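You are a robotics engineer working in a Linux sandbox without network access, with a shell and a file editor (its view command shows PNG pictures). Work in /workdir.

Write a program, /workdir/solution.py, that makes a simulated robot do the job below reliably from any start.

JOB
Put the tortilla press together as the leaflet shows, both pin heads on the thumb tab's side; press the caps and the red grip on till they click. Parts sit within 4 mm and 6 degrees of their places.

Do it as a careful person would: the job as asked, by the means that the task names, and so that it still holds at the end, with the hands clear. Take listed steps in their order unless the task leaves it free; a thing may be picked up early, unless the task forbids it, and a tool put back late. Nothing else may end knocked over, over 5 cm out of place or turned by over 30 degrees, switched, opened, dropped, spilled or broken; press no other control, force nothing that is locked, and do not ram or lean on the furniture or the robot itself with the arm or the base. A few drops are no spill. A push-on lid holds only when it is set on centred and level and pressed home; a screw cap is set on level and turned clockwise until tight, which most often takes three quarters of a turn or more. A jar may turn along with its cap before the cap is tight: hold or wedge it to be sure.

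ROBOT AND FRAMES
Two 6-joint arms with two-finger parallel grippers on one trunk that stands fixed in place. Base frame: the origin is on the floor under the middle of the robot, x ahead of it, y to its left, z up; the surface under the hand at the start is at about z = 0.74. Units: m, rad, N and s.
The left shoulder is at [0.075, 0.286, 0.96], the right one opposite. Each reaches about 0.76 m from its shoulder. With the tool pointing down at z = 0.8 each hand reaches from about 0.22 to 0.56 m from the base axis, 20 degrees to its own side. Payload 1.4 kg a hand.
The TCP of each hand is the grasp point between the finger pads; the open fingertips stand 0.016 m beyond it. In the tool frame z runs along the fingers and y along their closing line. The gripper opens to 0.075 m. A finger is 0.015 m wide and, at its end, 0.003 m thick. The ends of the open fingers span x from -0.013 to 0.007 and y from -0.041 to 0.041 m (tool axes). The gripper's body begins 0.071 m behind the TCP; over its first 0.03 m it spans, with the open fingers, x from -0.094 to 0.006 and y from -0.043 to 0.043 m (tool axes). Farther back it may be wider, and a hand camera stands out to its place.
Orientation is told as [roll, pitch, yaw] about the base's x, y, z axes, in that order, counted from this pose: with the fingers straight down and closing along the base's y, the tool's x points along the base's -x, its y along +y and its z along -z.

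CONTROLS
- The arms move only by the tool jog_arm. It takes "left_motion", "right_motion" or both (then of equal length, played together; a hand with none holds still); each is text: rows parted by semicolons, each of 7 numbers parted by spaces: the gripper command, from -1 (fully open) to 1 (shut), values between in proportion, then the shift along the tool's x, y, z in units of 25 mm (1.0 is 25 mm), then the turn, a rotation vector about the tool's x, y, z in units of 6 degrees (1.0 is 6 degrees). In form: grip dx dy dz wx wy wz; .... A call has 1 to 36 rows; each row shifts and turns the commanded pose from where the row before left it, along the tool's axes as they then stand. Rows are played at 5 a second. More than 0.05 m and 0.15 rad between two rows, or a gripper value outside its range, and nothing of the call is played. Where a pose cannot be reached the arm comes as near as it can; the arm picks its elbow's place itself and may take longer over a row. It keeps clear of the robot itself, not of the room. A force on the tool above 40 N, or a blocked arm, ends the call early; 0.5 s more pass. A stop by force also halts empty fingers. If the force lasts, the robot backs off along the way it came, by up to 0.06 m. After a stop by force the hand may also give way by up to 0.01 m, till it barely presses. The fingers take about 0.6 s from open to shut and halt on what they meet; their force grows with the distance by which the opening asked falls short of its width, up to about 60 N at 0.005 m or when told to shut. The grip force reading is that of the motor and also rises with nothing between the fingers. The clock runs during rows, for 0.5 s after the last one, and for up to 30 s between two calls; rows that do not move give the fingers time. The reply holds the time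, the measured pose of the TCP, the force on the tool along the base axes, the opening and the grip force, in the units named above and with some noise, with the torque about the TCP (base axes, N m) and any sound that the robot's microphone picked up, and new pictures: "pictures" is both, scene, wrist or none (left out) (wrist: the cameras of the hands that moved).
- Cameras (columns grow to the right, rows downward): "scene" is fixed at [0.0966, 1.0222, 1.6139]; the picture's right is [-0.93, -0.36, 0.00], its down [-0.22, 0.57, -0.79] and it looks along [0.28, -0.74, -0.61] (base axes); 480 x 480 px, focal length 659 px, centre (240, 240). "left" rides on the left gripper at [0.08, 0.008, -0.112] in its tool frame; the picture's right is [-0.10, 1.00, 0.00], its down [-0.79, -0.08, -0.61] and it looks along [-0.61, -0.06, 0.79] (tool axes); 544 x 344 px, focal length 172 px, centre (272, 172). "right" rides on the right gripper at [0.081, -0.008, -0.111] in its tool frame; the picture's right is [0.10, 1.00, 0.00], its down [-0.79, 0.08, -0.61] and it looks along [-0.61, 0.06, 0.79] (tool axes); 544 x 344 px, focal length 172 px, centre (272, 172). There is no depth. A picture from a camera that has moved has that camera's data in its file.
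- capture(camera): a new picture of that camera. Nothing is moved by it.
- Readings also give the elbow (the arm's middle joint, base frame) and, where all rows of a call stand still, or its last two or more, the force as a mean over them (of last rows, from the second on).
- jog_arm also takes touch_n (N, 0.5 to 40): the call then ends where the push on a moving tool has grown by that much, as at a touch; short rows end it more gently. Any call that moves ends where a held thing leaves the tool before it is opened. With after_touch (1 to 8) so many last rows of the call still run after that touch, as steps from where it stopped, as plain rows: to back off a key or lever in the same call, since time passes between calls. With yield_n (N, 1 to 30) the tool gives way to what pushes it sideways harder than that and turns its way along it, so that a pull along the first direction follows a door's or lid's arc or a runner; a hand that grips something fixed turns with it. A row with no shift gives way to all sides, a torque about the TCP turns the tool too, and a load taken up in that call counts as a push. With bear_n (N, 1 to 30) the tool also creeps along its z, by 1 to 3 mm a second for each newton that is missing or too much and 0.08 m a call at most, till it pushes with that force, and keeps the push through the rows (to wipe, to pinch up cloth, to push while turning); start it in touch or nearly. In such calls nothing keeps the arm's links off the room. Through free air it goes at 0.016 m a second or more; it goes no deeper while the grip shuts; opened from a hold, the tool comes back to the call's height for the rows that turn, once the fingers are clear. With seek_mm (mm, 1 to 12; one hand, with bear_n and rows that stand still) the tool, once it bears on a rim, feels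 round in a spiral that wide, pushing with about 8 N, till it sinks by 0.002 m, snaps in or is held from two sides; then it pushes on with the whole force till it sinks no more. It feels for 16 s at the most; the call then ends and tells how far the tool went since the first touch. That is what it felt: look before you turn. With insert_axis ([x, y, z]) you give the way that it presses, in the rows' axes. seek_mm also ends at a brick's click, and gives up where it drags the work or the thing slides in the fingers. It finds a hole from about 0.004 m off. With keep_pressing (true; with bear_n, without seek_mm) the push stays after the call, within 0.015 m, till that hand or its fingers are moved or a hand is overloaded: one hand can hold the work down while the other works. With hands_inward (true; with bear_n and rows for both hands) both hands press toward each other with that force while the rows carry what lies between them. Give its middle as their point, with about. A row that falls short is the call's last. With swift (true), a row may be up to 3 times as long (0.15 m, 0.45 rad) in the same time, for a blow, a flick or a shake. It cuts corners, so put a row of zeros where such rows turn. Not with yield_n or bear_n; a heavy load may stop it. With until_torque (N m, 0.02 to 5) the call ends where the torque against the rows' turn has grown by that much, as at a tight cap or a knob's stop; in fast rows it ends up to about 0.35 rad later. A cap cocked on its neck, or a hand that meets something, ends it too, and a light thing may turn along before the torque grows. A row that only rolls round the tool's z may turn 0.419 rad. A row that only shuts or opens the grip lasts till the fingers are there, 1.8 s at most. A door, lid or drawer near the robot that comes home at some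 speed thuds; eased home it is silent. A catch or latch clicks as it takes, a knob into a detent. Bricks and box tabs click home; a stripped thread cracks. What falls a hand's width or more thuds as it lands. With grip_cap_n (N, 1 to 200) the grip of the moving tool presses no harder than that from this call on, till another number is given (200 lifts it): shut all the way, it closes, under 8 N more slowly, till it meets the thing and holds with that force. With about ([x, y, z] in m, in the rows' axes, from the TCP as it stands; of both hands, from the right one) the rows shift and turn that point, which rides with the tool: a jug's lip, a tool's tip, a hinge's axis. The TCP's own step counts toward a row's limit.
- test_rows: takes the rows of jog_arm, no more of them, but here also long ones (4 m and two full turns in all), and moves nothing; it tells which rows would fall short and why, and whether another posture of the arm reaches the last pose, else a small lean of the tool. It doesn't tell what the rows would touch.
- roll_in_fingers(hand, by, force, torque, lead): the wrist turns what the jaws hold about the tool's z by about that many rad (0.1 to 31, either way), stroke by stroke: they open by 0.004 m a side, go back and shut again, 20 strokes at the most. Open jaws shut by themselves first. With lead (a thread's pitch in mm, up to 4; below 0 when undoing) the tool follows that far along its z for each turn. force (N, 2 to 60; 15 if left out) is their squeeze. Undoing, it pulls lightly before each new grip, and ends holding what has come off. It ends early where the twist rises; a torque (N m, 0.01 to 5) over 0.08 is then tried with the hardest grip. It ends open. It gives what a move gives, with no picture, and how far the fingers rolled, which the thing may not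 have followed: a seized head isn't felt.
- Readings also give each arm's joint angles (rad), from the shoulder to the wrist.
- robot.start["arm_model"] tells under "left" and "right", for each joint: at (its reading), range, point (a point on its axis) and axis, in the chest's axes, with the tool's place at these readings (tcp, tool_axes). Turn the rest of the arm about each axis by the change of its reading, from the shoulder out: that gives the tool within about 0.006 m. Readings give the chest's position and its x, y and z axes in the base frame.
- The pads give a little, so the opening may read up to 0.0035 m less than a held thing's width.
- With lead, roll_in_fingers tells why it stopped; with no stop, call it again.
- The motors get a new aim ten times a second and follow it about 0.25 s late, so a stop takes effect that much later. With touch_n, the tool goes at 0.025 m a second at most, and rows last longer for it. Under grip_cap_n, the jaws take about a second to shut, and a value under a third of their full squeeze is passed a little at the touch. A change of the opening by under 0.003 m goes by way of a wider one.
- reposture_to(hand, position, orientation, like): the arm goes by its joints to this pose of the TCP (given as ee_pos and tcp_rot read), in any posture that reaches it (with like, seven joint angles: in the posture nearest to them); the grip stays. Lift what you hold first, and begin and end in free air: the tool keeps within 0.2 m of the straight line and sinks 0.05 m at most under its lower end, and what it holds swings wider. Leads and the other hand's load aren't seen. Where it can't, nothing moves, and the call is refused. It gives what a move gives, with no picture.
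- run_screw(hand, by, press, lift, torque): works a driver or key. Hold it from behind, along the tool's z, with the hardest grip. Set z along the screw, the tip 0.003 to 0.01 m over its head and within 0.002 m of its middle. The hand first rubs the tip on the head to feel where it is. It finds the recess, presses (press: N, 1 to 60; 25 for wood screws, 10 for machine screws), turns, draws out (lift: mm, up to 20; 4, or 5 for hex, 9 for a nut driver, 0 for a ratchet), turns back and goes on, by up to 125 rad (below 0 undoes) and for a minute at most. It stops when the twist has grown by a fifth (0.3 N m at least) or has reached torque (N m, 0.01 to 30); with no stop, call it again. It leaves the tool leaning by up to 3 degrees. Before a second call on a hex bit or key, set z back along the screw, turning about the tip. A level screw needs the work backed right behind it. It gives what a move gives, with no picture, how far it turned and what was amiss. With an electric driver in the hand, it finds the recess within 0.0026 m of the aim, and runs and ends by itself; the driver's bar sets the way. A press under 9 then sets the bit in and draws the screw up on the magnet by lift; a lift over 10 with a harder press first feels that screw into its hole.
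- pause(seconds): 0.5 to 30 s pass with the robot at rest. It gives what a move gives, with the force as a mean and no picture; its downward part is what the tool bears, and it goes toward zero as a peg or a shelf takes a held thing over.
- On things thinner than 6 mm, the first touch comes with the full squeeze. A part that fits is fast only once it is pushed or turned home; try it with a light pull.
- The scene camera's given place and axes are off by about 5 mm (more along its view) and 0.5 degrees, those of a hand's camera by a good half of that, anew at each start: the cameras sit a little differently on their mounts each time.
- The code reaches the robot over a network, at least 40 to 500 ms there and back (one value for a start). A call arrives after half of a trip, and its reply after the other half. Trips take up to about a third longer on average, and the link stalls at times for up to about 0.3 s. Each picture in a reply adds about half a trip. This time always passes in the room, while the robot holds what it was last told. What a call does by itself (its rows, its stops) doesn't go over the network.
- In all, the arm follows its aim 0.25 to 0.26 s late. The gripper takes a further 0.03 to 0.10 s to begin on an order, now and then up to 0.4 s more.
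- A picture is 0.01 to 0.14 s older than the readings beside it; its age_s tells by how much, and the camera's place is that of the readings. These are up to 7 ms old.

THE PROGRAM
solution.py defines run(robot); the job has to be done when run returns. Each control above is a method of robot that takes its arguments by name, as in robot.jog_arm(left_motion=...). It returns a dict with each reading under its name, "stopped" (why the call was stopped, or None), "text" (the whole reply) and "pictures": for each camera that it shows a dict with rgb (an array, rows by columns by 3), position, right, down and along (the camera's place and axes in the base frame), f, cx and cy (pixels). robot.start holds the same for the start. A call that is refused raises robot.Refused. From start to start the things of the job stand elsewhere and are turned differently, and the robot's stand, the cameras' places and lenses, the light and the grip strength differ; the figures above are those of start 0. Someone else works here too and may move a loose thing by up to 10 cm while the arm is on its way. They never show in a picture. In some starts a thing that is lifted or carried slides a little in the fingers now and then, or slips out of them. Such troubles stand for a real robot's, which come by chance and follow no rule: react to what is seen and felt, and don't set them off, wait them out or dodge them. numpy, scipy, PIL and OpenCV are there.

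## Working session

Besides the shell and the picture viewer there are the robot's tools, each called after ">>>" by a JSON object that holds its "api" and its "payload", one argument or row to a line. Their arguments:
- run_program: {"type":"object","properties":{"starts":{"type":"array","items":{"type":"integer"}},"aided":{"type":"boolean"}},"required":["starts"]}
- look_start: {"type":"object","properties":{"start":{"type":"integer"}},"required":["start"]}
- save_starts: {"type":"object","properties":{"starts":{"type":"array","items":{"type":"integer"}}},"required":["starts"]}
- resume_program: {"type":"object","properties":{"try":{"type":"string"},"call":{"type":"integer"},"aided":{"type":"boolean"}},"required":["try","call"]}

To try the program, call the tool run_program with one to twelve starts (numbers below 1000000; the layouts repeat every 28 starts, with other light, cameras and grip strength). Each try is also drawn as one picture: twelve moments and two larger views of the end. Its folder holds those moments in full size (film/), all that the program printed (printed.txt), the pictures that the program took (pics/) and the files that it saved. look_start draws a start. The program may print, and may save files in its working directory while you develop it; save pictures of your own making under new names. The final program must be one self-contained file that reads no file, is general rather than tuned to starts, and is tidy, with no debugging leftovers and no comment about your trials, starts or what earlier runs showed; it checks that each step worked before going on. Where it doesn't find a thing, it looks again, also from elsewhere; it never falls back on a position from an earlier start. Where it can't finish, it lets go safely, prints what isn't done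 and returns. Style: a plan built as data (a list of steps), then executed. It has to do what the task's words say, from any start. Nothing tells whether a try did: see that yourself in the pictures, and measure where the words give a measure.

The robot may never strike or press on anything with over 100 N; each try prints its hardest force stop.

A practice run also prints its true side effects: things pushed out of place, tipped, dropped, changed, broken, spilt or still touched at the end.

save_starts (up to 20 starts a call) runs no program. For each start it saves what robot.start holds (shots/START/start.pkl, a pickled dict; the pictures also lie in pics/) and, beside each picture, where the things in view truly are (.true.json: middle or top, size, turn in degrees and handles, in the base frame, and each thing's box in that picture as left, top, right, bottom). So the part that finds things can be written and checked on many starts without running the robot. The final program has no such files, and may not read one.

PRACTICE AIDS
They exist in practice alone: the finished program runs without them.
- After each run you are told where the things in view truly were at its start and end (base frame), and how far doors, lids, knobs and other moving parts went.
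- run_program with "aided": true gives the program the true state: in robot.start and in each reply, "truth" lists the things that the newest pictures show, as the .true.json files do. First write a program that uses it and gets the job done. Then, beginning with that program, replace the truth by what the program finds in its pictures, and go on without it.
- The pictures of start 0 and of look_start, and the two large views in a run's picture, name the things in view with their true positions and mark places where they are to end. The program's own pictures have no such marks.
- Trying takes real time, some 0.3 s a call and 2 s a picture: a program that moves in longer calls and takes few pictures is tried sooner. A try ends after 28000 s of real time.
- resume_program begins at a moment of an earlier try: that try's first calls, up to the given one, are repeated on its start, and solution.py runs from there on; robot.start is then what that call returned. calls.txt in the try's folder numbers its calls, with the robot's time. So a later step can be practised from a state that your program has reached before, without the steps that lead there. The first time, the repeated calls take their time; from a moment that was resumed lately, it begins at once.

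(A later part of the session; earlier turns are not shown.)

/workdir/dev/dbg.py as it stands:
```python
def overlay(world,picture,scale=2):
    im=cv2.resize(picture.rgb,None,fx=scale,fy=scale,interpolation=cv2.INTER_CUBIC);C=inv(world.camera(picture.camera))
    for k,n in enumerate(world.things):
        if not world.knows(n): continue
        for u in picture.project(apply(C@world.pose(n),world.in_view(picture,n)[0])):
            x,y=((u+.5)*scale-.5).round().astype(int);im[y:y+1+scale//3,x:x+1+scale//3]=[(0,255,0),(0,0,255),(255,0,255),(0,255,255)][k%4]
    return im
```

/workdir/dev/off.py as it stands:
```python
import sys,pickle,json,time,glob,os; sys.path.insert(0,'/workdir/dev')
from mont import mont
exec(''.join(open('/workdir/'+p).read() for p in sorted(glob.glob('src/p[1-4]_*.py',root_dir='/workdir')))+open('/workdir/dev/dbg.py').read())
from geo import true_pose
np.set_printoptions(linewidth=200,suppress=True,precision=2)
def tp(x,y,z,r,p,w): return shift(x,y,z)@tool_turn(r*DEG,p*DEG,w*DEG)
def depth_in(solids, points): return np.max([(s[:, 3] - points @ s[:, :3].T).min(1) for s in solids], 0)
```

>>> {"api": "run_program", "payload": {
  "starts": [5612,5613,5614,5615,5616,5617,5618,5619,5620,5621,5622,5623]
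}}

```text
start 5612: the program ran to its end; ended at 889 s after 703 calls; force stops 0; side effects: none; picture: runs/052_start5612/film.png
truly, at the start (base frame, m): press base middle [0.522, -0.031, 0.775], turned -103.0 degrees; press lid middle [0.536, 0.276, 0.769], turned -91.0 degrees; press lever middle [0.525, 0.154, 0.767], turned -91.0 degrees; brass pin middle [0.45, -0.259, 0.757], turned -180.0 degrees; brass pin middle [0.505, -0.259, 0.757], turned -180.0 degrees; lever grip middle [0.612, -0.255, 0.759], turned -180.0 degrees; pin cap middle [0.559, -0.212, 0.757], turned 180.0 degrees; pin cap middle [0.559, -0.272, 0.757], turned 180.0 degrees; lid board middle [0.526, 0.239, 0.748], turned -91.0 degrees; pin board middle [0.525, -0.255, 0.746], turned -90.0 degrees
truly, at the end (base frame, m): press base middle [0.354, 0.001, 0.775], turned -90.0 degrees; press lid middle [0.368, -0.002, 0.773], turned -90.0 degrees; press lever middle [0.348, 0.002, 0.797], turned -90.0 degrees; brass pin middle [0.451, 0.0, 0.77], turned 180.0 degrees; brass pin middle [0.257, 0.0, 0.796], turned 0.0 degrees; lever grip middle [0.432, 0.002, 0.795], turned -90.0 degrees; pin cap middle [0.257, 0.041, 0.796], turned 180.0 degrees; pin cap middle [0.451, 0.041, 0.77], turned 180.0 degrees; pin board middle [0.523, -0.255, 0.746], turned -90.0 degrees; lid board middle [0.526, 0.239, 0.748], turned -91.0 degrees
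0:7/28s 1:28/61s 2:76/146s 3:122/292s 4:105/431s 5:56/501s 6:118/656s 7:121/832s 8:63/929s 9:7/935s The press is put together.

start 5613: the program ran to its end; ended at 1013 s after 718 calls; force stops 0; side effects: none; picture: runs/052_start5613/film.png
truly, at the start (base frame, m): press base middle [0.547, 0.084, 0.775], turned -88.0 degrees; press lid middle [0.537, 0.382, 0.769], turned -87.0 degrees; press lever middle [0.533, 0.259, 0.767], turned -87.0 degrees; brass pin middle [0.45, -0.159, 0.757], turned -180.0 degrees; brass pin middle [0.505, -0.159, 0.757], turned -180.0 degrees; lever grip middle [0.612, -0.155, 0.759], turned -180.0 degrees; pin cap middle [0.559, -0.112, 0.757], turned 180.0 degrees; pin cap middle [0.559, -0.172, 0.757], turned 180.0 degrees; pin board middle [0.525, -0.155, 0.746], turned -90.0 degrees; lid board middle [0.53, 0.344, 0.748], turned -87.0 degrees
truly, at the end (base frame, m): press base middle [0.348, 0.044, 0.775], turned -90.0 degrees; press lid middle [0.363, 0.041, 0.773], turned -90.0 degrees; press lever middle [0.342, 0.045, 0.797], turned -89.0 degrees; brass pin middle [0.445, 0.044, 0.77], turned -180.0 degrees; lever grip middle [0.425, 0.046, 0.795], turned -89.0 degrees; pin cap middle [0.25, 0.084, 0.796], turned 0.0 degrees; pin cap middle [0.445, 0.085, 0.77], turned -180.0 degrees; lid board middle [0.53, 0.344, 0.748], turned -87.0 degrees; pin board middle [0.525, -0.155, 0.746], turned -90.0 degrees
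0:7/25s 1:21/54s 2:90/170s 3:116/309s 4:94/440s lay the lever into the tall fork: the lever has slipped out of the left hand
5:62/575s 6:110/718s 7:109/885s 8:87/1026s 9:7/1032s The press is put together.

start 5614: the program ran to its end; ended at 1280 s after 786 calls; force stops 0; side effects: none; picture: runs/052_start5614/film.png
truly, at the start (base frame, m): press base middle [0.517, 0.016, 0.775], turned -92.0 degrees; press lid middle [0.55, 0.316, 0.769], turned -91.0 degrees; press lever middle [0.537, 0.194, 0.767], turned -91.0 degrees; brass pin middle [0.45, -0.209, 0.757], turned -180.0 degrees; brass pin middle [0.505, -0.209, 0.757], turned -180.0 degrees; lever grip middle [0.612, -0.205, 0.759], turned -180.0 degrees; pin cap middle [0.559, -0.162, 0.757], turned 180.0 degrees; pin cap middle [0.559, -0.222, 0.757], turned 180.0 degrees; lid board middle [0.539, 0.279, 0.748], turned -91.0 degrees; pin board middle [0.525, -0.205, 0.746], turned -90.0 degrees
truly, at the end (base frame, m): press base middle [0.36, 0.009, 0.775], turned -89.0 degrees; press lid middle [0.374, 0.006, 0.773], turned -89.0 degrees; press lever middle [0.354, 0.009, 0.797], turned -89.0 degrees; brass pin middle [0.457, 0.009, 0.77], turned -180.0 degrees; brass pin middle [0.262, 0.008, 0.796], turned -179.0 degrees; lever grip middle [0.437, 0.01, 0.795], turned -89.0 degrees; pin cap middle [0.262, 0.049, 0.796], turned -179.0 degrees; pin cap middle [0.456, 0.05, 0.77], turned 1.0 degrees; lid board middle [0.539, 0.28, 0.748], turned -91.0 degrees; pin board middle [0.529, -0.205, 0.746], turned -90.0 degrees
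0:7/28s 1:22/61s 2:67/159s 3:126/327s 4:113/506s lay the lever into the tall fork: the lever has slipped out of the left hand
5:76/670s 6:145/872s 7:116/1093s 8:90/1244s 9:7/1252s The press is put together.

start 5615: the program ran to its end; ended at 1114 s after 816 calls; force stops 0; side effects: none; picture: runs/052_start5615/film.png
truly, at the start (base frame, m): press base middle [0.51, 0.039, 0.775], turned -82.0 degrees; press lid middle [0.551, 0.321, 0.769], turned -92.0 degrees; press lever middle [0.537, 0.199, 0.767], turned -92.0 degrees; brass pin middle [0.45, -0.209, 0.757], turned -180.0 degrees; brass pin middle [0.505, -0.209, 0.757], turned -180.0 degrees; lever grip middle [0.612, -0.205, 0.759], turned -180.0 degrees; pin cap middle [0.559, -0.162, 0.757], turned 180.0 degrees; pin cap middle [0.559, -0.222, 0.757], turned 180.0 degrees; lid board middle [0.54, 0.284, 0.748], turned -92.0 degrees; pin board middle [0.525, -0.205, 0.746], turned -90.0 degrees
truly, at the end (base frame, m): press base middle [0.365, 0.005, 0.775], turned -91.0 degrees; press lid middle [0.379, 0.002, 0.773], turned -91.0 degrees; press lever middle [0.359, 0.005, 0.797], turned -91.0 degrees; brass pin middle [0.462, 0.003, 0.77], turned -1.0 degrees; lever grip middle [0.443, 0.004, 0.795], turned -91.0 degrees; pin cap middle [0.268, 0.047, 0.796], turned -1.0 degrees; pin cap middle [0.463, 0.044, 0.77], turned -1.0 degrees; lid board middle [0.54, 0.284, 0.748], turned -92.0 degrees; pin board middle [0.524, -0.205, 0.746], turned -90.0 degrees
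0:7/19s 1:24/50s 2:80/161s 3:134/329s 4:126/510s 5:56/602s 6:146/796s 7:139/1004s 8:97/1166s 9:7/1172s The press is put together.

start 5616: the program ran to its end; ended at 867 s after 648 calls; force stops 0; side effects: none; picture: runs/052_start5616/film.png
truly, at the start (base frame, m): press base middle [0.509, 0.013, 0.775], turned -105.0 degrees; press lid middle [0.539, 0.321, 0.769], turned -88.0 degrees; press lever middle [0.534, 0.199, 0.767], turned -88.0 degrees; brass pin middle [0.45, -0.209, 0.757], turned -180.0 degrees; brass pin middle [0.505, -0.209, 0.757], turned -180.0 degrees; lever grip middle [0.612, -0.205, 0.759], turned -180.0 degrees; pin cap middle [0.559, -0.162, 0.757], turned 180.0 degrees; pin cap middle [0.559, -0.222, 0.757], turned 180.0 degrees; lid board middle [0.531, 0.284, 0.748], turned -88.0 degrees; pin board middle [0.525, -0.205, 0.746], turned -90.0 degrees
truly, at the end (base frame, m): press base middle [0.361, 0.012, 0.775], turned -86.0 degrees; press lid middle [0.376, 0.009, 0.773], turned -85.0 degrees; press lever middle [0.355, 0.012, 0.797], turned -85.0 degrees; brass pin middle [0.458, 0.019, 0.77], turned 4.0 degrees; lever grip middle [0.438, 0.019, 0.795], turned -85.0 degrees; pin cap middle [0.455, 0.06, 0.77], turned -176.0 degrees; pin cap middle [0.261, 0.045, 0.796], turned 5.0 degrees; lid board middle [0.531, 0.284, 0.748], turned -88.0 degrees; pin board middle [0.525, -0.205, 0.746], turned -90.0 degrees
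0:7/27s 1:22/58s 2:78/150s 3:98/265s 4:98/398s 5:50/463s 6:93/592s 7:114/749s 8:81/872s 9:7/878s The press is put together.

start 5617: the program ran to its end; ended at 958 s after 706 calls; force stops 0; side effects: none; picture: runs/052_start5617/film.png
truly, at the start (base frame, m): press base middle [0.528, 0.101, 0.775], turned -109.0 degrees; press lid middle [0.532, 0.425, 0.769], turned -90.0 degrees; press lever middle [0.522, 0.303, 0.767], turned -90.0 degrees; brass pin middle [0.45, -0.109, 0.757], turned -180.0 degrees; brass pin middle [0.505, -0.109, 0.757], turned -180.0 degrees; lever grip middle [0.612, -0.105, 0.759], turned -180.0 degrees; pin cap middle [0.559, -0.062, 0.757], turned 180.0 degrees; pin cap middle [0.559, -0.122, 0.757], turned 180.0 degrees; lid board middle [0.522, 0.388, 0.748], turned -90.0 degrees
truly, at the end (base frame, m): press base middle [0.34, 0.052, 0.775], turned -89.0 degrees; press lid middle [0.355, 0.048, 0.773], turned -89.0 degrees; press lever middle [0.334, 0.052, 0.797], turned -89.0 degrees; brass pin middle [0.437, 0.052, 0.77], turned -179.0 degrees; lever grip middle [0.418, 0.054, 0.795], turned -89.0 degrees; pin cap middle [0.242, 0.091, 0.796], turned -179.0 degrees; pin cap middle [0.437, 0.093, 0.77], turned -179.0 degrees; lid board middle [0.522, 0.388, 0.748], turned -90.0 degrees; pin board middle [0.525, -0.105, 0.746], turned -90.0 degrees
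0:7/28s 1:24/57s 2:79/159s 3:119/303s 4:102/450s 5:50/525s 6:118/683s 7:106/849s 8:94/1001s 9:7/1008s The press is put together.

start 5618: the program ran to its end; ended at 936 s after 692 calls; force stops 0; side effects: none; picture: runs/052_start5618/film.png
truly, at the start (base frame, m): press base middle [0.536, 0.003, 0.775], turned -74.0 degrees; press lid middle [0.522, 0.353, 0.769], turned -83.0 degrees; press lever middle [0.528, 0.231, 0.767], turned -83.0 degrees; brass pin middle [0.45, -0.209, 0.757], turned -180.0 degrees; brass pin middle [0.505, -0.209, 0.757], turned -180.0 degrees; lever grip middle [0.612, -0.205, 0.759], turned -180.0 degrees; pin cap middle [0.559, -0.162, 0.757], turned 180.0 degrees; pin cap middle [0.559, -0.222, 0.757], turned 180.0 degrees; lid board middle [0.517, 0.315, 0.748], turned -83.0 degrees; pin board middle [0.525, -0.205, 0.746], turned -90.0 degrees
truly, at the end (base frame, m): press base middle [0.356, -0.007, 0.775], turned -91.0 degrees; press lid middle [0.37, -0.01, 0.773], turned -91.0 degrees; press lever middle [0.349, -0.007, 0.797], turned -91.0 degrees; brass pin middle [0.453, -0.01, 0.77], turned 179.0 degrees; brass pin middle [0.258, -0.005, 0.796], turned 179.0 degrees; lever grip middle [0.433, -0.009, 0.795], turned -91.0 degrees; pin cap middle [0.259, 0.036, 0.796], turned -1.0 degrees; pin cap middle [0.454, 0.031, 0.77], turned 178.0 degrees; lid board middle [0.517, 0.315, 0.748], turned -83.0 degrees; pin board middle [0.533, -0.205, 0.746], turned -89.0 degrees
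0:7/20s 1:36/65s 2:73/161s 3:111/298s 4:116/459s 5:70/552s 6:93/682s 7:110/847s 8:69/963s 9:7/970s The press is put together.

start 5619: the program ran to its end; ended at 1064 s after 734 calls; force stops 0; side effects: none; picture: runs/052_start5619/film.png
truly, at the start (base frame, m): press base middle [0.546, 0.072, 0.775], turned -91.0 degrees; press lid middle [0.535, 0.386, 0.769], turned -91.0 degrees; press lever middle [0.522, 0.264, 0.767], turned -91.0 degrees; brass pin middle [0.45, -0.159, 0.757], turned -180.0 degrees; brass pin middle [0.505, -0.159, 0.757], turned -180.0 degrees; lever grip middle [0.612, -0.155, 0.759], turned -180.0 degrees; pin cap middle [0.559, -0.112, 0.757], turned 180.0 degrees; pin cap middle [0.559, -0.172, 0.757], turned 180.0 degrees; lid board middle [0.525, 0.349, 0.748], turned -91.0 degrees
truly, at the end (base frame, m): press base middle [0.367, 0.036, 0.775], turned -89.0 degrees; press lid middle [0.382, 0.033, 0.773], turned -89.0 degrees; press lever middle [0.361, 0.035, 0.797], turned -88.0 degrees; brass pin middle [0.464, 0.037, 0.77], turned 1.0 degrees; lever grip middle [0.445, 0.037, 0.795], turned -88.0 degrees; pin cap middle [0.463, 0.078, 0.77], turned -179.0 degrees; pin cap middle [0.269, 0.073, 0.796], turned -179.0 degrees; lid board middle [0.525, 0.349, 0.748], turned -91.0 degrees; pin board middle [0.524, -0.155, 0.746], turned -90.0 degrees
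0:7/25s 1:30/64s 2:66/154s 3:117/298s 4:106/454s 5:62/550s 6:131/727s 7:118/916s 8:90/1064s 9:7/1071s The press is put together.

start 5620: the program ran to its end; ended at 1100 s after 778 calls; force stops 0; side effects: none; picture: runs/052_start5620/film.png
truly, at the start (base frame, m): press base middle [0.527, 0.021, 0.775], turned -99.0 degrees; press lid middle [0.553, 0.342, 0.769], turned -95.0 degrees; press lever middle [0.533, 0.221, 0.767], turned -95.0 degrees; brass pin middle [0.45, -0.209, 0.757], turned -180.0 degrees; brass pin middle [0.505, -0.209, 0.757], turned -180.0 degrees; lever grip middle [0.612, -0.205, 0.759], turned -180.0 degrees; pin cap middle [0.559, -0.162, 0.757], turned 180.0 degrees; pin cap middle [0.559, -0.222, 0.757], turned 180.0 degrees; lid board middle [0.541, 0.306, 0.748], turned -95.0 degrees
truly, at the end (base frame, m): press base middle [0.367, 0.009, 0.775], turned -89.0 degrees; press lid middle [0.381, 0.005, 0.773], turned -88.0 degrees; press lever middle [0.36, 0.008, 0.797], turned -88.0 degrees; brass pin middle [0.463, 0.011, 0.77], turned 1.0 degrees; brass pin middle [0.269, 0.006, 0.796], turned -179.0 degrees; lever grip middle [0.444, 0.011, 0.795], turned -88.0 degrees; pin cap middle [0.268, 0.047, 0.796], turned -179.0 degrees; pin cap middle [0.462, 0.051, 0.77], turned -179.0 degrees; lid board middle [0.541, 0.306, 0.748], turned -95.0 degrees; pin board middle [0.524, -0.205, 0.746], turned -90.0 degrees
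0:7/22s 1:28/59s 2:92/176s 3:96/297s 4:114/465s 5:49/543s 6:139/720s 7:113/891s 8:133/1120s 9:7/1127s The press is put together.

start 5621: the program ran to its end; ended at 1120 s after 737 calls; force stops 0; side effects: none; picture: runs/052_start5621/film.png
truly, at the start (base frame, m): press base middle [0.501, 0.047, 0.775], turned -78.0 degrees; press lid middle [0.526, 0.355, 0.769], turned -82.0 degrees; press lever middle [0.532, 0.233, 0.767], turned -82.0 degrees; brass pin middle [0.45, -0.209, 0.757], turned -180.0 degrees; brass pin middle [0.505, -0.209, 0.757], turned -180.0 degrees; lever grip middle [0.612, -0.205, 0.759], turned -180.0 degrees; pin cap middle [0.559, -0.162, 0.757], turned 180.0 degrees; pin cap middle [0.559, -0.222, 0.757], turned 180.0 degrees; lid board middle [0.521, 0.317, 0.748], turned -82.0 degrees
truly, at the end (base frame, m): press base middle [0.359, 0.008, 0.775], turned -90.0 degrees; press lid middle [0.374, 0.005, 0.773], turned -90.0 degrees; press lever middle [0.352, 0.009, 0.797], turned -90.0 degrees; brass pin middle [0.456, 0.006, 0.77], turned 180.0 degrees; lever grip middle [0.436, 0.009, 0.795], turned -90.0 degrees; pin cap middle [0.456, 0.047, 0.77], turned 180.0 degrees; pin cap middle [0.261, 0.049, 0.796], turned 0.0 degrees; lid board middle [0.521, 0.317, 0.748], turned -82.0 degrees; pin board middle [0.525, -0.205, 0.746], turned -90.0 degrees
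0:7/26s 1:30/65s 2:68/153s 3:115/303s 4:119/481s 5:66/577s 6:127/754s 7:107/924s 8:91/1080s 9:7/1087s The press is put together.

start 5622: the program ran to its end; ended at 1039 s after 774 calls; force stops 0; side effects: none; picture: runs/052_start5622/film.png
truly, at the start (base frame, m): press base middle [0.537, -0.044, 0.775], turned -90.0 degrees; press lid middle [0.548, 0.23, 0.769], turned -91.0 degrees; press lever middle [0.536, 0.108, 0.767], turned -91.0 degrees; brass pin middle [0.45, -0.309, 0.757], turned -180.0 degrees; brass pin middle [0.505, -0.309, 0.757], turned -180.0 degrees; lever grip middle [0.612, -0.305, 0.759], turned -180.0 degrees; pin cap middle [0.559, -0.262, 0.757], turned 180.0 degrees; pin cap middle [0.559, -0.322, 0.757], turned 180.0 degrees; lid board middle [0.538, 0.193, 0.748], turned -91.0 degrees; pin board middle [0.525, -0.305, 0.746], turned -90.0 degrees
truly, at the end (base frame, m): press base middle [0.358, -0.005, 0.775], turned -89.0 degrees; press lid middle [0.372, -0.008, 0.773], turned -89.0 degrees; press lever middle [0.352, -0.005, 0.797], turned -89.0 degrees; brass pin middle [0.455, -0.004, 0.77], turned -179.0 degrees; brass pin middle [0.261, -0.007, 0.796], turned -179.0 degrees; lever grip middle [0.435, -0.003, 0.795], turned -89.0 degrees; pin cap middle [0.454, 0.037, 0.77], turned -179.0 degrees; pin cap middle [0.26, 0.034, 0.796], turned 1.0 degrees; pin board middle [0.526, -0.305, 0.746], turned -90.0 degrees; lid board middle [0.538, 0.193, 0.748], turned -91.0 degrees
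0:7/20s 1:27/55s 2:95/176s 3:95/306s 4:109/468s 5:67/574s 6:118/735s 7:121/921s 8:128/1133s 9:7/1139s The press is put together.

start 5623: the program ran to its end; ended at 1088 s after 765 calls; force stops 0; side effects: none; picture: runs/052_start5623/film.png
truly, at the start (base frame, m): press base middle [0.502, -0.068, 0.775], turned -97.0 degrees; press lid middle [0.524, 0.278, 0.769], turned -83.0 degrees; press lever middle [0.529, 0.156, 0.767], turned -83.0 degrees; brass pin middle [0.45, -0.259, 0.757], turned -180.0 degrees; brass pin middle [0.505, -0.259, 0.757], turned -180.0 degrees; lever grip middle [0.612, -0.255, 0.759], turned -180.0 degrees; pin cap middle [0.559, -0.212, 0.757], turned 180.0 degrees; pin cap middle [0.559, -0.272, 0.757], turned 180.0 degrees; lid board middle [0.519, 0.24, 0.748], turned -83.0 degrees
truly, at the end (base frame, m): press base middle [0.354, -0.003, 0.775], turned -90.0 degrees; press lid middle [0.367, -0.005, 0.773], turned -91.0 degrees; press lever middle [0.347, -0.003, 0.797], turned -90.0 degrees; brass pin middle [0.45, -0.004, 0.77], turned 180.0 degrees; brass pin middle [0.256, -0.003, 0.796], turned 180.0 degrees; lever grip middle [0.431, -0.003, 0.795], turned -90.0 degrees; pin cap middle [0.256, 0.038, 0.796], turned 0.0 degrees; pin cap middle [0.45, 0.037, 0.77], turned 0.0 degrees; pin board middle [0.524, -0.254, 0.746], turned -90.0 degrees; lid board middle [0.519, 0.24, 0.748], turned -83.0 degrees
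0:7/23s 1:26/55s lay the lid into the low fork: the base has been moved
draw the base within reach: the base has slipped out of the right hand
1:25/171s 2:64/256s 3:125/407s 4:108/564s 5:60/646s 6:108/785s 7:115/959s 8:78/1086s 9:7/1093s The press is put together.
```

```bash
cd /workdir && ls -la solution.py solution_051.py && grep -n '!!' runs/052_*/dev.txt | grep -v 'put together' | cut -c1-200; awk '/the base has been moved/{f=1} f{print; n++} n>62{exit}' runs/052_start5623/dev.txt | cut -c1-190
```

```text
-rw-r--r-- 1 agent agent 96701 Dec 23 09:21 solution.py
-rw-r--r-- 1 agent agent 89711 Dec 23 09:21 solution_051.py
runs/052_start5613/dev.txt:360:!! 339 lay the lever into the tall fork: the lever has slipped out of the left hand
runs/052_start5614/dev.txt:366:!! 348 lay the lever into the tall fork: the lever has slipped out of the left hand
runs/052_start5623/dev.txt:79:!! 55 lay the lid into the low fork: the base has been moved
runs/052_start5623/dev.txt:106:!! 71 draw the base within reach: the base has slipped out of the right hand
!! 55 lay the lid into the low fork: the base has been moved
> recover
> withdraw left
56 jog_ l p[514.8 280.2 876.8] gap 15.6 F[-0.8, 0.2, -7.4]
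> withdraw right
57 jog_ r p[ 495.6 -167.6  880.1] gap 0.4 F[-0.5, -0.3, -3.0]
===== 1 draw the base within reach
> drag base
58 jog_ l p[296.2 427.3 940.5] gap 15.6 F[4.4, 2.2, -2.9]
> grasp base
59 jog_ r p[344.1 -47.2 875.5] gap 0.4 F[0.9, 0.6, 1.8]
60 jog_ r p[344.  -47.5 874.5] gap 74.8 F[0.6, 0.5, 2.0]
   61 look r1.9/0.5 base 0.78 [434.5 -55.7 740. ] [ 0.  0. -0.] x1
> steer right 3.5
62 jog_ r p[344.1 -55.7 844.1] gap 74.8 F[0.4, 0.9, 1.7]
   63 look r0.4/0.1 base 0.80 [434.6 -55.7 740. ] [ 0.  0. -0.] x1
< steer 3.1
> steer right 3
64 jog_ r p[345.7 -52.1 807.4] gap 74.8 F[0.4, 0.2, 2.5]
   65 look r1.1/0.1 base 0.81 [434.5 -55.7 740. ] [ 0.   0.1 -0. ] x1
< steer 2.3
66 jog_ r p[345.9 -51.8 807.3] gap 61.8 F[2.4, 0.0, 4.7]
67 jog_ r p[346.6 -52.2 807.5] gap 61.8 F[0.7, 0.5, -0.1]
   68 look r0.0/0.0 base 0.82 H[-84.9   0.4  77.4] [-179.9   -8.1  179.9] x1
69 jog_ r p[274.8 -16.6 809.8] gap 61.8 F[9.3, 0.7, -0.1]
70 jog_ r p[272.2 -15.2 809.2] gap 61.8 F[10.9, -3.8, 7.6]
71 jog_ r p[217.1 -15.8 801.7] gap 25.4 F[1.1, -2.9, 2.6]
!! 71 draw the base within reach: the base has slipped out of the right hand
> recover
72 jog_ r p[211.5  -5.3 802.9] gap 62.3 F[-0.4, -0.9, 1.1]
73 jog_ r p[213.   -6.2 802.9] gap 62.3 F[0.1, -0.8, -0.1]
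> withdraw left
74 jog_ l p[294.6 427.1 939.4] gap 15.6 F[2.7, -0.3, -3.9]
> withdraw right
75 jog_ r p[212.3  -8.4 879.3] gap 62.3 F[0.1, -0.9, -2.3]
===== 1 draw the base within reach
76 jog_ r p[293.9 -66.  919.2] gap 62.3 F[-1.0, 0.0, -3.3]
77 jog_ r p[294.4 -66.1 919.9] gap 75.0 F[-0.3, 1.8, -1.1]
> search base
   78 find r0.7/0.1 base True [359.6 -24.4 740. ] [  0.   -0.  -10.8] x7
79 jog_ r p[ 306.7 -438.   934.9] gap 75.0 F[4.4, -0.9, 1.9]
80 repo r p[ 306.7 -436.3  934. ] gap 75.0 F[1.7, -1.6, 1.7]
81 jog_ r p[ 306.5 -435.9  933.8] gap 75.0 F[1.9, -1.4, 1.8]
> drag base
> grasp base
82 jog_ r p[264.2  -2.6 875.2] gap 75.0 F[0.1, 0.7, 2.6]
83 jog_ r p[264.4  -2.4 874.9] gap 75.0 F[-0.5, -0.6, 2.1]
   84 look r0.7/0.2 base 0.77 [358.3 -23.9 740. ] [  0.   -0.  -10.9] x2
> steer right 3.5
85 jog_ r p[263.7   1.1 843.4] gap 75.0 F[0.7, 0.3, 1.4]
   86 look r1.8/0.2 base 0.75 [358.3 -23.8 740. ] [  0.    0.  -10.8] x1
< steer 1.3
> steer right 3
87 jog_ r p[262.    0.8 808. ] gap 75.0 F[0.0, 0.4, 2.7]
   88 look r1.2/0.2 base 0.83 [358.3 -23.8 740. ] [  0.    0.  -10.9] x1
< steer 0.8
89 jog_ r p[262.1   1.3 807.9] gap 61.8 F[-0.3, 0.5, 5.2]
90 jog_ r p[263.1   0.7 808.2] gap 61.8 F[-0.9, -2.0, 0.2]
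   91 look r0.0/0.0 base 0.79 H[-87.   -0.9  76.1] [ 179.8   -7.8 -179.6] x2
92 jog_ r p[260.5   3.3 809.1] gap 61.8 F[5.6, 1.8, -0.1]
93 jog_ r p[259.    4.4 808.6] gap 61.8 F[6.5, -1.4, 6.0]
94 jog_ r p[257.3   5.1 808.6] gap 61.8 F[10.2, -2.8, 6.1]
95 jog_ r p[248.4  10.7 808.5] gap 61.8 F[6.1, -2.2, 5.9]
```

>>> {"api": "run_program", "payload": {
  "starts": [5624,5625,5626,5627,8401,8403,8405,8407,8409,8411,8413,8415]
}}

```text
start 5624: the program ran to its end; ended at 922 s after 701 calls; force stops 0; side effects: none; picture: runs/053_start5624/film.png
truly, at the start (base frame, m): press base middle [0.496, -0.096, 0.775], turned -92.0 degrees; press lid middle [0.554, 0.224, 0.769], turned -94.0 degrees; press lever middle [0.535, 0.102, 0.767], turned -94.0 degrees; brass pin middle [0.45, -0.309, 0.757], turned -180.0 degrees; brass pin middle [0.505, -0.309, 0.757], turned -180.0 degrees; lever grip middle [0.612, -0.305, 0.759], turned -180.0 degrees; pin cap middle [0.559, -0.262, 0.757], turned 180.0 degrees; pin cap middle [0.559, -0.322, 0.757], turned 180.0 degrees; lid board middle [0.542, 0.187, 0.748], turned -94.0 degrees
truly, at the end (base frame, m): press base middle [0.345, -0.051, 0.775], turned -95.0 degrees; press lid middle [0.36, -0.055, 0.773], turned -95.0 degrees; press lever middle [0.339, -0.05, 0.797], turned -95.0 degrees; brass pin middle [0.442, -0.06, 0.77], turned 175.0 degrees; brass pin middle [0.248, -0.043, 0.796], turned 175.0 degrees; lever grip middle [0.422, -0.058, 0.795], turned -95.0 degrees; pin cap middle [0.445, -0.019, 0.77], turned 175.0 degrees; pin cap middle [0.251, -0.003, 0.796], turned 175.0 degrees; pin board middle [0.524, -0.305, 0.746], turned -90.0 degrees; lid board middle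 [0.542, 0.187, 0.748], turned -94.0 degrees
0:7/31s 1:21/65s 2:71/152s 3:110/280s 4:121/450s 5:76/540s 6:116/698s 7:110/949s 8:62/1084s 9:7/1094s The press is put together.

start 5625: the program ran to its end; ended at 1190 s after 777 calls; force stops 0; side effects: none; picture: runs/053_start5625/film.png
truly, at the start (base frame, m): press base middle [0.515, -0.002, 0.775], turned -88.0 degrees; press lid middle [0.54, 0.324, 0.769], turned -89.0 degrees; press lever middle [0.531, 0.202, 0.767], turned -89.0 degrees; brass pin middle [0.45, -0.209, 0.757], turned -180.0 degrees; brass pin middle [0.505, -0.209, 0.757], turned -180.0 degrees; lever grip middle [0.612, -0.205, 0.759], turned -180.0 degrees; pin cap middle [0.559, -0.162, 0.757], turned 180.0 degrees; pin cap middle [0.559, -0.222, 0.757], turned 180.0 degrees; pin board middle [0.525, -0.205, 0.746], turned -90.0 degrees; lid board middle [0.531, 0.287, 0.748], turned -89.0 degrees
truly, at the end (base frame, m): press base middle [0.315, -0.045, 0.775], turned -92.0 degrees; press lid middle [0.329, -0.049, 0.773], turned -92.0 degrees; press lever middle [0.308, -0.045, 0.797], turned -92.0 degrees; brass pin middle [0.411, -0.049, 0.77], turned 178.0 degrees; brass pin middle [0.217, -0.043, 0.796], turned -2.0 degrees; lever grip middle [0.392, -0.048, 0.795], turned -92.0 degrees; pin cap middle [0.413, -0.008, 0.77], turned 178.0 degrees; pin cap middle [0.219, -0.002, 0.796], turned -2.0 degrees; lid board middle [0.531, 0.287, 0.748], turned -89.0 degrees; pin board middle [0.53, -0.202, 0.746], turned -91.0 degrees
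0:7/23s 1:26/62s 2:76/180s 3:129/343s 4:170/610s 5:66/712s 6:103/911s 7:118/1184s 8:75/1336s 9:7/1347s The press is put together.

start 5626: the program ran to its end; ended at 991 s after 690 calls; force stops 0; side effects: none; picture: runs/053_start5626/film.png
truly, at the start (base frame, m): press base middle [0.535, -0.006, 0.775], turned -78.0 degrees; press lid middle [0.54, 0.319, 0.769], turned -88.0 degrees; press lever middle [0.533, 0.196, 0.767], turned -88.0 degrees; brass pin middle [0.45, -0.209, 0.757], turned -180.0 degrees; brass pin middle [0.505, -0.209, 0.757], turned -180.0 degrees; lever grip middle [0.612, -0.205, 0.759], turned -180.0 degrees; pin cap middle [0.559, -0.162, 0.757], turned 180.0 degrees; pin cap middle [0.559, -0.222, 0.757], turned 180.0 degrees; lid board middle [0.531, 0.281, 0.748], turned -88.0 degrees; pin board middle [0.525, -0.205, 0.746], turned -90.0 degrees
truly, at the end (base frame, m): press base middle [0.363, -0.002, 0.775], turned -93.0 degrees; press lid middle [0.378, -0.006, 0.773], turned -93.0 degrees; press lever middle [0.356, -0.002, 0.797], turned -93.0 degrees; brass pin middle [0.46, -0.008, 0.77], turned -3.0 degrees; lever grip middle [0.44, -0.006, 0.795], turned -93.0 degrees; pin cap middle [0.462, 0.033, 0.77], turned 177.0 degrees; pin cap middle [0.267, 0.043, 0.796], turned 177.0 degrees; lid board middle [0.531, 0.281, 0.748], turned -88.0 degrees; pin board middle [0.526, -0.206, 0.746], turned -90.0 degrees
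0:7/28s 1:24/66s 2:62/155s 3:104/286s 4:117/473s 5:51/546s 6:125/739s 7:113/1012s 8:80/1206s 9:7/1217s The press is put together.

start 5627: the program ran to its end; ended at 982 s after 783 calls; force stops 0; side effects: none; picture: runs/053_start5627/film.png
truly, at the start (base frame, m): press base middle [0.524, 0.02, 0.775], turned -91.0 degrees; press lid middle [0.536, 0.33, 0.769], turned -84.0 degrees; press lever middle [0.539, 0.208, 0.767], turned -84.0 degrees; brass pin middle [0.45, -0.209, 0.757], turned -180.0 degrees; brass pin middle [0.505, -0.209, 0.757], turned -180.0 degrees; lever grip middle [0.612, -0.205, 0.759], turned -180.0 degrees; pin cap middle [0.559, -0.162, 0.757], turned 180.0 degrees; pin cap middle [0.559, -0.222, 0.757], turned 180.0 degrees; lid board middle [0.531, 0.292, 0.748], turned -84.0 degrees; pin board middle [0.525, -0.205, 0.746], turned -90.0 degrees
truly, at the end (base frame, m): press base middle [0.359, 0.009, 0.775], turned -87.0 degrees; press lid middle [0.374, 0.007, 0.773], turned -87.0 degrees; press lever middle [0.352, 0.009, 0.797], turned -87.0 degrees; brass pin middle [0.455, 0.014, 0.77], turned -177.0 degrees; brass pin middle [0.261, 0.003, 0.796], turned -177.0 degrees; lever grip middle [0.436, 0.014, 0.795], turned -87.0 degrees; pin cap middle [0.453, 0.055, 0.77], turned 3.0 degrees; pin cap middle [0.259, 0.044, 0.796], turned -177.0 degrees; lid board middle [0.531, 0.292, 0.748], turned -84.0 degrees; pin board middle [0.53, -0.205, 0.746], turned -90.0 degrees
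0:7/30s 1:22/61s 2:69/145s 3:130/291s 4:124/461s 5:60/544s 6:142/758s 7:114/999s 8:108/1230s 9:7/1241s The press is put together.

start 8401: the program ran to its end; ended at 979 s after 707 calls; force stops 0; side effects: none; picture: runs/053_start8401/film.png
truly, at the start (base frame, m): press base middle [0.503, 0.013, 0.775], turned -85.0 degrees; press lid middle [0.54, 0.321, 0.769], turned -87.0 degrees; press lever middle [0.536, 0.198, 0.767], turned -87.0 degrees; brass pin middle [0.45, -0.209, 0.757], turned -180.0 degrees; brass pin middle [0.505, -0.209, 0.757], turned -180.0 degrees; lever grip middle [0.612, -0.205, 0.759], turned -180.0 degrees; pin cap middle [0.559, -0.162, 0.757], turned 180.0 degrees; pin cap middle [0.559, -0.222, 0.757], turned 180.0 degrees; pin board middle [0.525, -0.205, 0.746], turned -90.0 degrees; lid board middle [0.532, 0.283, 0.748], turned -87.0 degrees
truly, at the end (base frame, m): press base middle [0.35, -0.002, 0.775], turned -89.0 degrees; press lid middle [0.364, -0.006, 0.773], turned -89.0 degrees; press lever middle [0.344, -0.001, 0.797], turned -89.0 degrees; brass pin middle [0.447, -0.003, 0.77], turned -179.0 degrees; lever grip middle [0.428, 0.0, 0.795], turned -89.0 degrees; pin cap middle [0.446, 0.038, 0.77], turned -179.0 degrees; pin cap middle [0.252, 0.037, 0.796], turned -180.0 degrees; lid board middle [0.532, 0.283, 0.748], turned -87.0 degrees; pin board middle [0.526, -0.203, 0.746], turned -90.0 degrees
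0:7/21s 1:22/58s 2:69/165s 3:109/303s 4:118/481s 5:67/570s 6:124/757s 7:98/985s 8:86/1162s 9:7/1172s The press is put together.

start 8403: the program ran to its end; ended at 565 s after 431 calls; force stops 0; side effects: none; picture: runs/053_start8403/film.png
truly, at the start (base frame, m): press base middle [0.543, 0.086, 0.775], turned -93.0 degrees; press lid middle [0.527, 0.447, 0.769], turned -84.0 degrees; press lever middle [0.53, 0.324, 0.767], turned -84.0 degrees; brass pin middle [0.45, -0.109, 0.757], turned -180.0 degrees; brass pin middle [0.505, -0.109, 0.757], turned -180.0 degrees; lever grip middle [0.612, -0.105, 0.759], turned -180.0 degrees; pin cap middle [0.559, -0.062, 0.757], turned 180.0 degrees; pin cap middle [0.559, -0.122, 0.757], turned 180.0 degrees; pin board middle [0.525, -0.105, 0.746], turned -90.0 degrees; lid board middle [0.522, 0.409, 0.748], turned -84.0 degrees
truly, at the end (base frame, m): press base middle [0.368, 0.059, 0.775], turned -86.0 degrees; press lid middle [0.382, 0.057, 0.773], turned -85.0 degrees; press lever middle [0.528, 0.325, 0.767], turned -84.0 degrees; brass pin middle [0.464, 0.066, 0.77], turned 4.0 degrees; brass pin middle [0.506, -0.109, 0.757], turned 177.0 degrees; lever grip middle [0.612, -0.104, 0.759], turned -180.0 degrees; pin cap middle [0.561, -0.061, 0.757], turned 0.0 degrees; pin cap middle [0.461, 0.107, 0.77], turned -176.0 degrees; lid board middle [0.522, 0.409, 0.748], turned -84.0 degrees; pin board middle [0.526, -0.104, 0.746], turned -90.0 degrees
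0:7/33s 1:24/63s 2:89/165s 3:111/297s 4:124/460s lay the lever into the tall fork: the right hand does not reach there
lay the lever into the tall fork: the right hand does not reach there
lay the lever into the tall fork: the right hand does not reach there
lay the lever into the tall fork: the right hand does not reach there
lay the lever into the tall fork: the right hand does not reach there
lay the lever into the tall fork: the right hand does not reach there
Not done: lay the lever into the tall fork; push the near pin through from the thumb tab's side; press the near cap on; press the red grip on; take the hands clear

start 8405: the program ran to its end; ended at 1007 s after 680 calls; force stops 0; side effects: none; picture: runs/053_start8405/film.png
truly, at the start (base frame, m): press base middle [0.496, 0.085, 0.775], turned -97.0 degrees; press lid middle [0.542, 0.393, 0.769], turned -89.0 degrees; press lever middle [0.535, 0.27, 0.767], turned -89.0 degrees; brass pin middle [0.45, -0.161, 0.757], turned -178.0 degrees; brass pin middle [0.505, -0.159, 0.757], turned -178.0 degrees; lever grip middle [0.612, -0.152, 0.759], turned -179.0 degrees; pin cap middle [0.558, -0.11, 0.757], turned -179.0 degrees; pin cap middle [0.56, -0.17, 0.757], turned -179.0 degrees; lid board middle [0.534, 0.355, 0.748], turned -89.0 degrees; pin board middle [0.525, -0.154, 0.746], turned -89.0 degrees
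truly, at the end (base frame, m): press base middle [0.363, 0.05, 0.775], turned -89.0 degrees; press lid middle [0.377, 0.047, 0.773], turned -88.0 degrees; press lever middle [0.356, 0.05, 0.797], turned -89.0 degrees; brass pin middle [0.459, 0.052, 0.77], turned 1.0 degrees; lever grip middle [0.44, 0.051, 0.795], turned -89.0 degrees; pin cap middle [0.264, 0.089, 0.796], turned 1.0 degrees; pin cap middle [0.459, 0.093, 0.77], turned 1.0 degrees; lid board middle [0.534, 0.355, 0.748], turned -89.0 degrees; pin board middle [0.526, -0.154, 0.746], turned -88.0 degrees
0:7/21s 1:22/57s 2:70/165s 3:111/306s 4:108/477s 5:59/559s 6:103/714s 7:118/994s 8:75/1160s 9:7/1171s The press is put together.

start 8407: the program ran to its end; ended at 1045 s after 736 calls; force stops 0; side effects: none; picture: runs/053_start8407/film.png
truly, at the start (base frame, m): press base middle [0.499, 0.025, 0.775], turned -86.0 degrees; press lid middle [0.526, 0.339, 0.769], turned -86.0 degrees; press lever middle [0.526, 0.216, 0.767], turned -86.0 degrees; brass pin middle [0.45, -0.209, 0.757], turned -180.0 degrees; brass pin middle [0.505, -0.209, 0.757], turned -180.0 degrees; lever grip middle [0.612, -0.205, 0.759], turned -180.0 degrees; pin cap middle [0.559, -0.162, 0.757], turned 180.0 degrees; pin cap middle [0.559, -0.222, 0.757], turned 180.0 degrees; pin board middle [0.525, -0.205, 0.746], turned -90.0 degrees; lid board middle [0.52, 0.301, 0.748], turned -86.0 degrees
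truly, at the end (base frame, m): press base middle [0.367, 0.01, 0.775], turned -89.0 degrees; press lid middle [0.382, 0.006, 0.773], turned -89.0 degrees; press lever middle [0.361, 0.01, 0.797], turned -89.0 degrees; brass pin middle [0.464, 0.011, 0.77], turned 1.0 degrees; lever grip middle [0.445, 0.012, 0.795], turned -89.0 degrees; pin cap middle [0.464, 0.052, 0.77], turned -179.0 degrees; pin cap middle [0.269, 0.049, 0.796], turned -179.0 degrees; lid board middle [0.52, 0.301, 0.748], turned -86.0 degrees; pin board middle [0.528, -0.204, 0.746], turned -90.0 degrees
0:7/28s 1:24/64s 2:74/168s 3:109/301s 4:118/479s 5:65/569s 6:136/781s 7:108/1032s 8:88/1217s 9:7/1228s The press is put together.

start 8409: the program ran to its end; ended at 998 s after 754 calls; force stops 0; side effects: none; picture: runs/053_start8409/film.png
truly, at the start (base frame, m): press base middle [0.525, 0.09, 0.775], turned -88.0 degrees; press lid middle [0.551, 0.382, 0.769], turned -96.0 degrees; press lever middle [0.528, 0.262, 0.767], turned -96.0 degrees; brass pin middle [0.45, -0.159, 0.757], turned -180.0 degrees; brass pin middle [0.505, -0.159, 0.757], turned -180.0 degrees; lever grip middle [0.612, -0.155, 0.759], turned -180.0 degrees; pin cap middle [0.559, -0.112, 0.757], turned 180.0 degrees; pin cap middle [0.559, -0.172, 0.757], turned 180.0 degrees; lid board middle [0.538, 0.346, 0.748], turned -96.0 degrees
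truly, at the end (base frame, m): press base middle [0.341, 0.049, 0.775], turned -88.0 degrees; press lid middle [0.355, 0.046, 0.773], turned -88.0 degrees; press lever middle [0.335, 0.049, 0.797], turned -88.0 degrees; brass pin middle [0.438, 0.052, 0.77], turned -178.0 degrees; brass pin middle [0.244, 0.045, 0.796], turned -178.0 degrees; lever grip middle [0.418, 0.052, 0.795], turned -88.0 degrees; pin cap middle [0.242, 0.086, 0.796], turned -178.0 degrees; pin cap middle [0.437, 0.093, 0.77], turned -178.0 degrees; lid board middle [0.538, 0.346, 0.748], turned -96.0 degrees; pin board middle [0.525, -0.155, 0.746], turned -90.0 degrees
0:7/31s 1:22/63s 2:73/158s 3:119/295s 4:128/467s 5:49/541s 6:130/726s 7:137/1004s 8:82/1176s 9:7/1186s The press is put together.

start 8411: the program ran to its end; ended at 899 s after 703 calls; force stops 0; side effects: none; picture: runs/053_start8411/film.png
truly, at the start (base frame, m): press base middle [0.535, 0.124, 0.775], turned -99.0 degrees; press lid middle [0.536, 0.43, 0.769], turned -92.0 degrees; press lever middle [0.522, 0.308, 0.767], turned -92.0 degrees; brass pin middle [0.45, -0.109, 0.757], turned -180.0 degrees; brass pin middle [0.505, -0.109, 0.757], turned -180.0 degrees; lever grip middle [0.612, -0.105, 0.759], turned -180.0 degrees; pin cap middle [0.559, -0.062, 0.757], turned 180.0 degrees; pin cap middle [0.559, -0.122, 0.757], turned 180.0 degrees; lid board middle [0.525, 0.393, 0.748], turned -92.0 degrees
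truly, at the end (base frame, m): press base middle [0.365, 0.07, 0.775], turned -86.0 degrees; press lid middle [0.379, 0.068, 0.773], turned -86.0 degrees; press lever middle [0.358, 0.071, 0.797], turned -86.0 degrees; brass pin middle [0.461, 0.076, 0.77], turned 4.0 degrees; brass pin middle [0.268, 0.063, 0.796], turned -176.0 degrees; lever grip middle [0.442, 0.077, 0.795], turned -86.0 degrees; pin cap middle [0.265, 0.104, 0.796], turned -176.0 degrees; pin cap middle [0.458, 0.117, 0.77], turned -176.0 degrees; lid board middle [0.525, 0.393, 0.748], turned -92.0 degrees; pin board middle [0.528, -0.104, 0.746], turned -89.0 degrees
0:7/20s 1:22/52s 2:52/139s 3:119/275s 4:122/442s 5:46/506s 6:109/640s 7:115/854s 8:104/1057s 9:7/1066s The press is put together.

start 8413: the program ran to its end; ended at 972 s after 749 calls; force stops 0; side effects: none; picture: runs/053_start8413/film.png
truly, at the start (base frame, m): press base middle [0.547, 0.084, 0.775], turned -88.0 degrees; press lid middle [0.537, 0.382, 0.769], turned -87.0 degrees; press lever middle [0.533, 0.259, 0.767], turned -87.0 degrees; brass pin middle [0.45, -0.159, 0.757], turned -180.0 degrees; brass pin middle [0.505, -0.159, 0.757], turned -180.0 degrees; lever grip middle [0.612, -0.155, 0.759], turned -180.0 degrees; pin cap middle [0.559, -0.112, 0.757], turned 180.0 degrees; pin cap middle [0.559, -0.172, 0.757], turned 180.0 degrees; lid board middle [0.53, 0.344, 0.748], turned -87.0 degrees; pin board middle [0.525, -0.155, 0.746], turned -90.0 degrees
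truly, at the end (base frame, m): press base middle [0.342, 0.043, 0.775], turned -90.0 degrees; press lid middle [0.356, 0.039, 0.773], turned -90.0 degrees; press lever middle [0.336, 0.043, 0.797], turned -89.0 degrees; brass pin middle [0.439, 0.042, 0.77], turned 180.0 degrees; lever grip middle [0.419, 0.044, 0.795], turned -89.0 degrees; pin cap middle [0.245, 0.084, 0.796], turned 180.0 degrees; pin cap middle [0.439, 0.083, 0.77], turned 180.0 degrees; lid board middle [0.53, 0.344, 0.748], turned -87.0 degrees; pin board middle [0.527, -0.155, 0.746], turned -90.0 degrees
0:7/28s 1:21/62s 2:80/162s 3:118/295s 4:101/438s 5:51/504s 6:170/734s 7:107/985s 8:87/1166s 9:7/1176s The press is put together.

start 8415: the program ran to its end; ended at 1115 s after 801 calls; force stops 0; side effects: none; picture: runs/053_start8415/film.png
truly, at the start (base frame, m): press base middle [0.51, 0.039, 0.775], turned -82.0 degrees; press lid middle [0.551, 0.321, 0.769], turned -92.0 degrees; press lever middle [0.537, 0.199, 0.767], turned -92.0 degrees; brass pin middle [0.45, -0.209, 0.757], turned -180.0 degrees; brass pin middle [0.505, -0.209, 0.757], turned -180.0 degrees; lever grip middle [0.612, -0.205, 0.759], turned -180.0 degrees; pin cap middle [0.559, -0.162, 0.757], turned 180.0 degrees; pin cap middle [0.559, -0.222, 0.757], turned 180.0 degrees; lid board middle [0.54, 0.284, 0.748], turned -92.0 degrees; pin board middle [0.525, -0.205, 0.746], turned -90.0 degrees
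truly, at the end (base frame, m): press base middle [0.367, 0.004, 0.775], turned -89.0 degrees; press lid middle [0.381, 0.0, 0.773], turned -89.0 degrees; press lever middle [0.36, 0.004, 0.797], turned -89.0 degrees; brass pin middle [0.464, 0.005, 0.77], turned -179.0 degrees; brass pin middle [0.269, 0.002, 0.796], turned -179.0 degrees; lever grip middle [0.444, 0.005, 0.795], turned -89.0 degrees; pin cap middle [0.463, 0.046, 0.77], turned -179.0 degrees; pin cap middle [0.269, 0.043, 0.796], turned 1.0 degrees; lid board middle [0.54, 0.284, 0.748], turned -92.0 degrees; pin board middle [0.531, -0.202, 0.746], turned -90.0 degrees
0:7/33s 1:25/67s lay the lid into the low fork: the lid's hole is not in line with the fork's
2:22/192s 3:120/337s 4:125/524s 5:78/628s 6:132/856s 7:119/1123s 8:87/1322s 9:7/1332s The press is put together.
```

```bash
cd /workdir; awk '/===== 5/{f=1} f{print; n++} n>48{exit}' runs/053_start8403/dev.txt | cut -c1-200
```

```text
===== 5 lay the lever into the tall fork
> grasp lever
356 jog_ l p[505.  322.2 852.1] gap 35.5 F[0.5, -0.7, 2.3]
357 jog_ l p[506.  322.4 851.8] gap 35.5 F[1.1, 0.8, 1.8]
   358 look l2.7/0.1 lever 0.84 [431.6 322.  766.7] [-0.1 -0.   6.1] x1
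> steer left 3.5
359 jog_ l p[504.8 324.8 801.8] gap 35.5 F[1.2, -0.9, 2.1]
   360 look l0.8/0.1 lever 0.75 [431.6 322.1 766.7] [-0.1 -0.   6.1] x2
< steer 1.3
> steer left 1.7
361 jog_ l p[503.5 324.2 777.7] gap 35.5 F[0.6, -0.2, 1.8]
   362 look l0.4/0.1 lever 0.74 [431.6 322.  766.7] [-0.1 -0.   6.1] x1
< steer 0.6
363 jog_ l p[503.6 324.4 777.6] gap 15.4 F[-0.4, 0.2, 3.6]
364 jog_ l p[503.8 323.7 778.6] gap 15.4 F[2.0, -0.9, -0.1]
365 jog_ l p[504.  323.3 779.1] gap 15.4 F[0.7, 0.4, -1.1]
366 jog_ l p[502.9 323.5 834.1] gap 15.4 F[-1.2, 0.1, -3.7]
   367 look l0.0/0.0 lever 0.63 H[65.5 -0.4 -1.7] [-179.9  -11.4  179.8] x3
368 jog_ r p[466.8 -11.2 882. ] gap 0.1 F[0.5, 0.8, -1.9]
!! 368 lay the lever into the tall fork: the right hand does not reach there
> recover
> withdraw left
369 jog_ l p[503.2 322.3 883.1] gap 15.4 F[0.5, -0.5, -4.5]
> withdraw right
370 jog_ r p[467.  -11.2 882.4] gap 0.1 F[0.8, 1.2, -2.1]
===== 5 lay the lever into the tall fork
371 jog_ r p[467.1 -11.1 882.7] gap 0.1 F[1.1, 0.3, -1.6]
!! 371 lay the lever into the tall fork: the right hand does not reach there
> recover
> withdraw left
372 jog_ l p[502.7 322.3 883.7] gap 15.4 F[-0.4, 0.1, -4.4]
> withdraw right
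373 jog_ r p[467.3 -11.1 883. ] gap 0.1 F[0.8, 0.1, -1.6]
===== 5 lay the lever into the tall fork
374 jog_ r p[467.3 -11.1 883.1] gap 0.1 F[0.6, 1.3, -1.6]
!! 374 lay the lever into the tall fork: the right hand does not reach there
> recover
> withdraw left
375 jog_ l p[503.2 322.1 884.2] gap 15.4 F[-1.4, -0.9, -3.3]
> withdraw right
376 jog_ r p[467.3 -11.  883.4] gap 0.1 F[1.8, 1.5, -1.1]
> put_back left
377 jog_ r p[ 299.8 -433.7  934. ] gap 0.1 F[4.1, -1.9, 1.0]
378 repo r p[ 300.1 -433.5  933.8] gap 0.1 F[1.0, -0.2, 1.5]
379 jog_ r p[ 300.1 -433.4  933.7] gap 0.1 F[1.0, -0.8, 1.8]
380 jog_ l p[502.  324.2 809.8] gap 15.4 F[0.9, -0.3, 0.1]
381 jog_ l p[505.1 325.6 778.1] gap 15.4 F[-0.5, -0.3, 1.0]
   trim 0 calls 2.4 -> 2.4 [-0.5, -0.3, 1.0]
> release lever
```

```bash
cd /workdir && cat dev/load.py; grep -n 'base 0\.[0-9]*' runs/053_start5625/dev.txt | sed 's/.* base [0-9./]* //' | awk '{print $1,$2,$3,$4,$5,$6}' | uniq | awk 'NR%12==1' | head -20
```

```text
exec(open('/workdir/dev/off.py').read())
from PIL import Image
def load_pic(run,name):
    j=json.load(open('/workdir/runs/%s/pics/%s.json'%(run,name)));j['rgb']=np.array(Image.open('/workdir/runs/%s/pics/%s.png'%(run,name)).convert('RGB'))
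    return Picture(name.split('_')[1],j)
class Fake:
    def __init__(s,start): s.start=start
def load_job(run,k):
    d=pickle.load(open('/workdir/runs/%s/state_%s.pkl'%(run,k),'rb'));g=Job(Fake(d['start']));w=g.world
    for k,v in d['frames'].items(): w.frames[k].__dict__.update(v)
    w.x,w.P,w.mount=d['x'],d['P'],d['mount'];g.__dict__.update(d['job']);g.held={h:Hold(*x) for h,x in g.held.items()}
    for h in HANDS: g.arms[h].__dict__.update(d['arms'][h])
    w.last_seen=d['seen'];w.usual=d['usual']
    for h in HANDS: g.moved(h)
    return g
def show(T): return '%s %s'%(np.round(T[:3,3]*1000,1),np.round(np.degrees(Rotation.from_matrix(T[:3,:3]).as_euler('xyz')),1))
[532.5 -1.8 740. ] [-0. 0.
[329.9 -26.8 741.2] [ 0.1 0.
[324.7 -35.1 741.1] [ 0.2 0.1
[325.2 -35.2 741.2] [ 0.2 0.1
[328.7 -39.8 741.2] [ 0.2 0.2
[328.7 -39.9 741.2] [ 0.3 0.2
[328.5 -40.1 741.3] [ 0.2 0.3
[327.1 -42. 741. ] [0.2 0.2
[332. -40.9 741.1] [0.1 0.2 0.4]
[332.8 -41. 741.1] [0.2 0.2 0.6]
[330.7 -39.1 741.1] [0.2 0.2 0.6]
```

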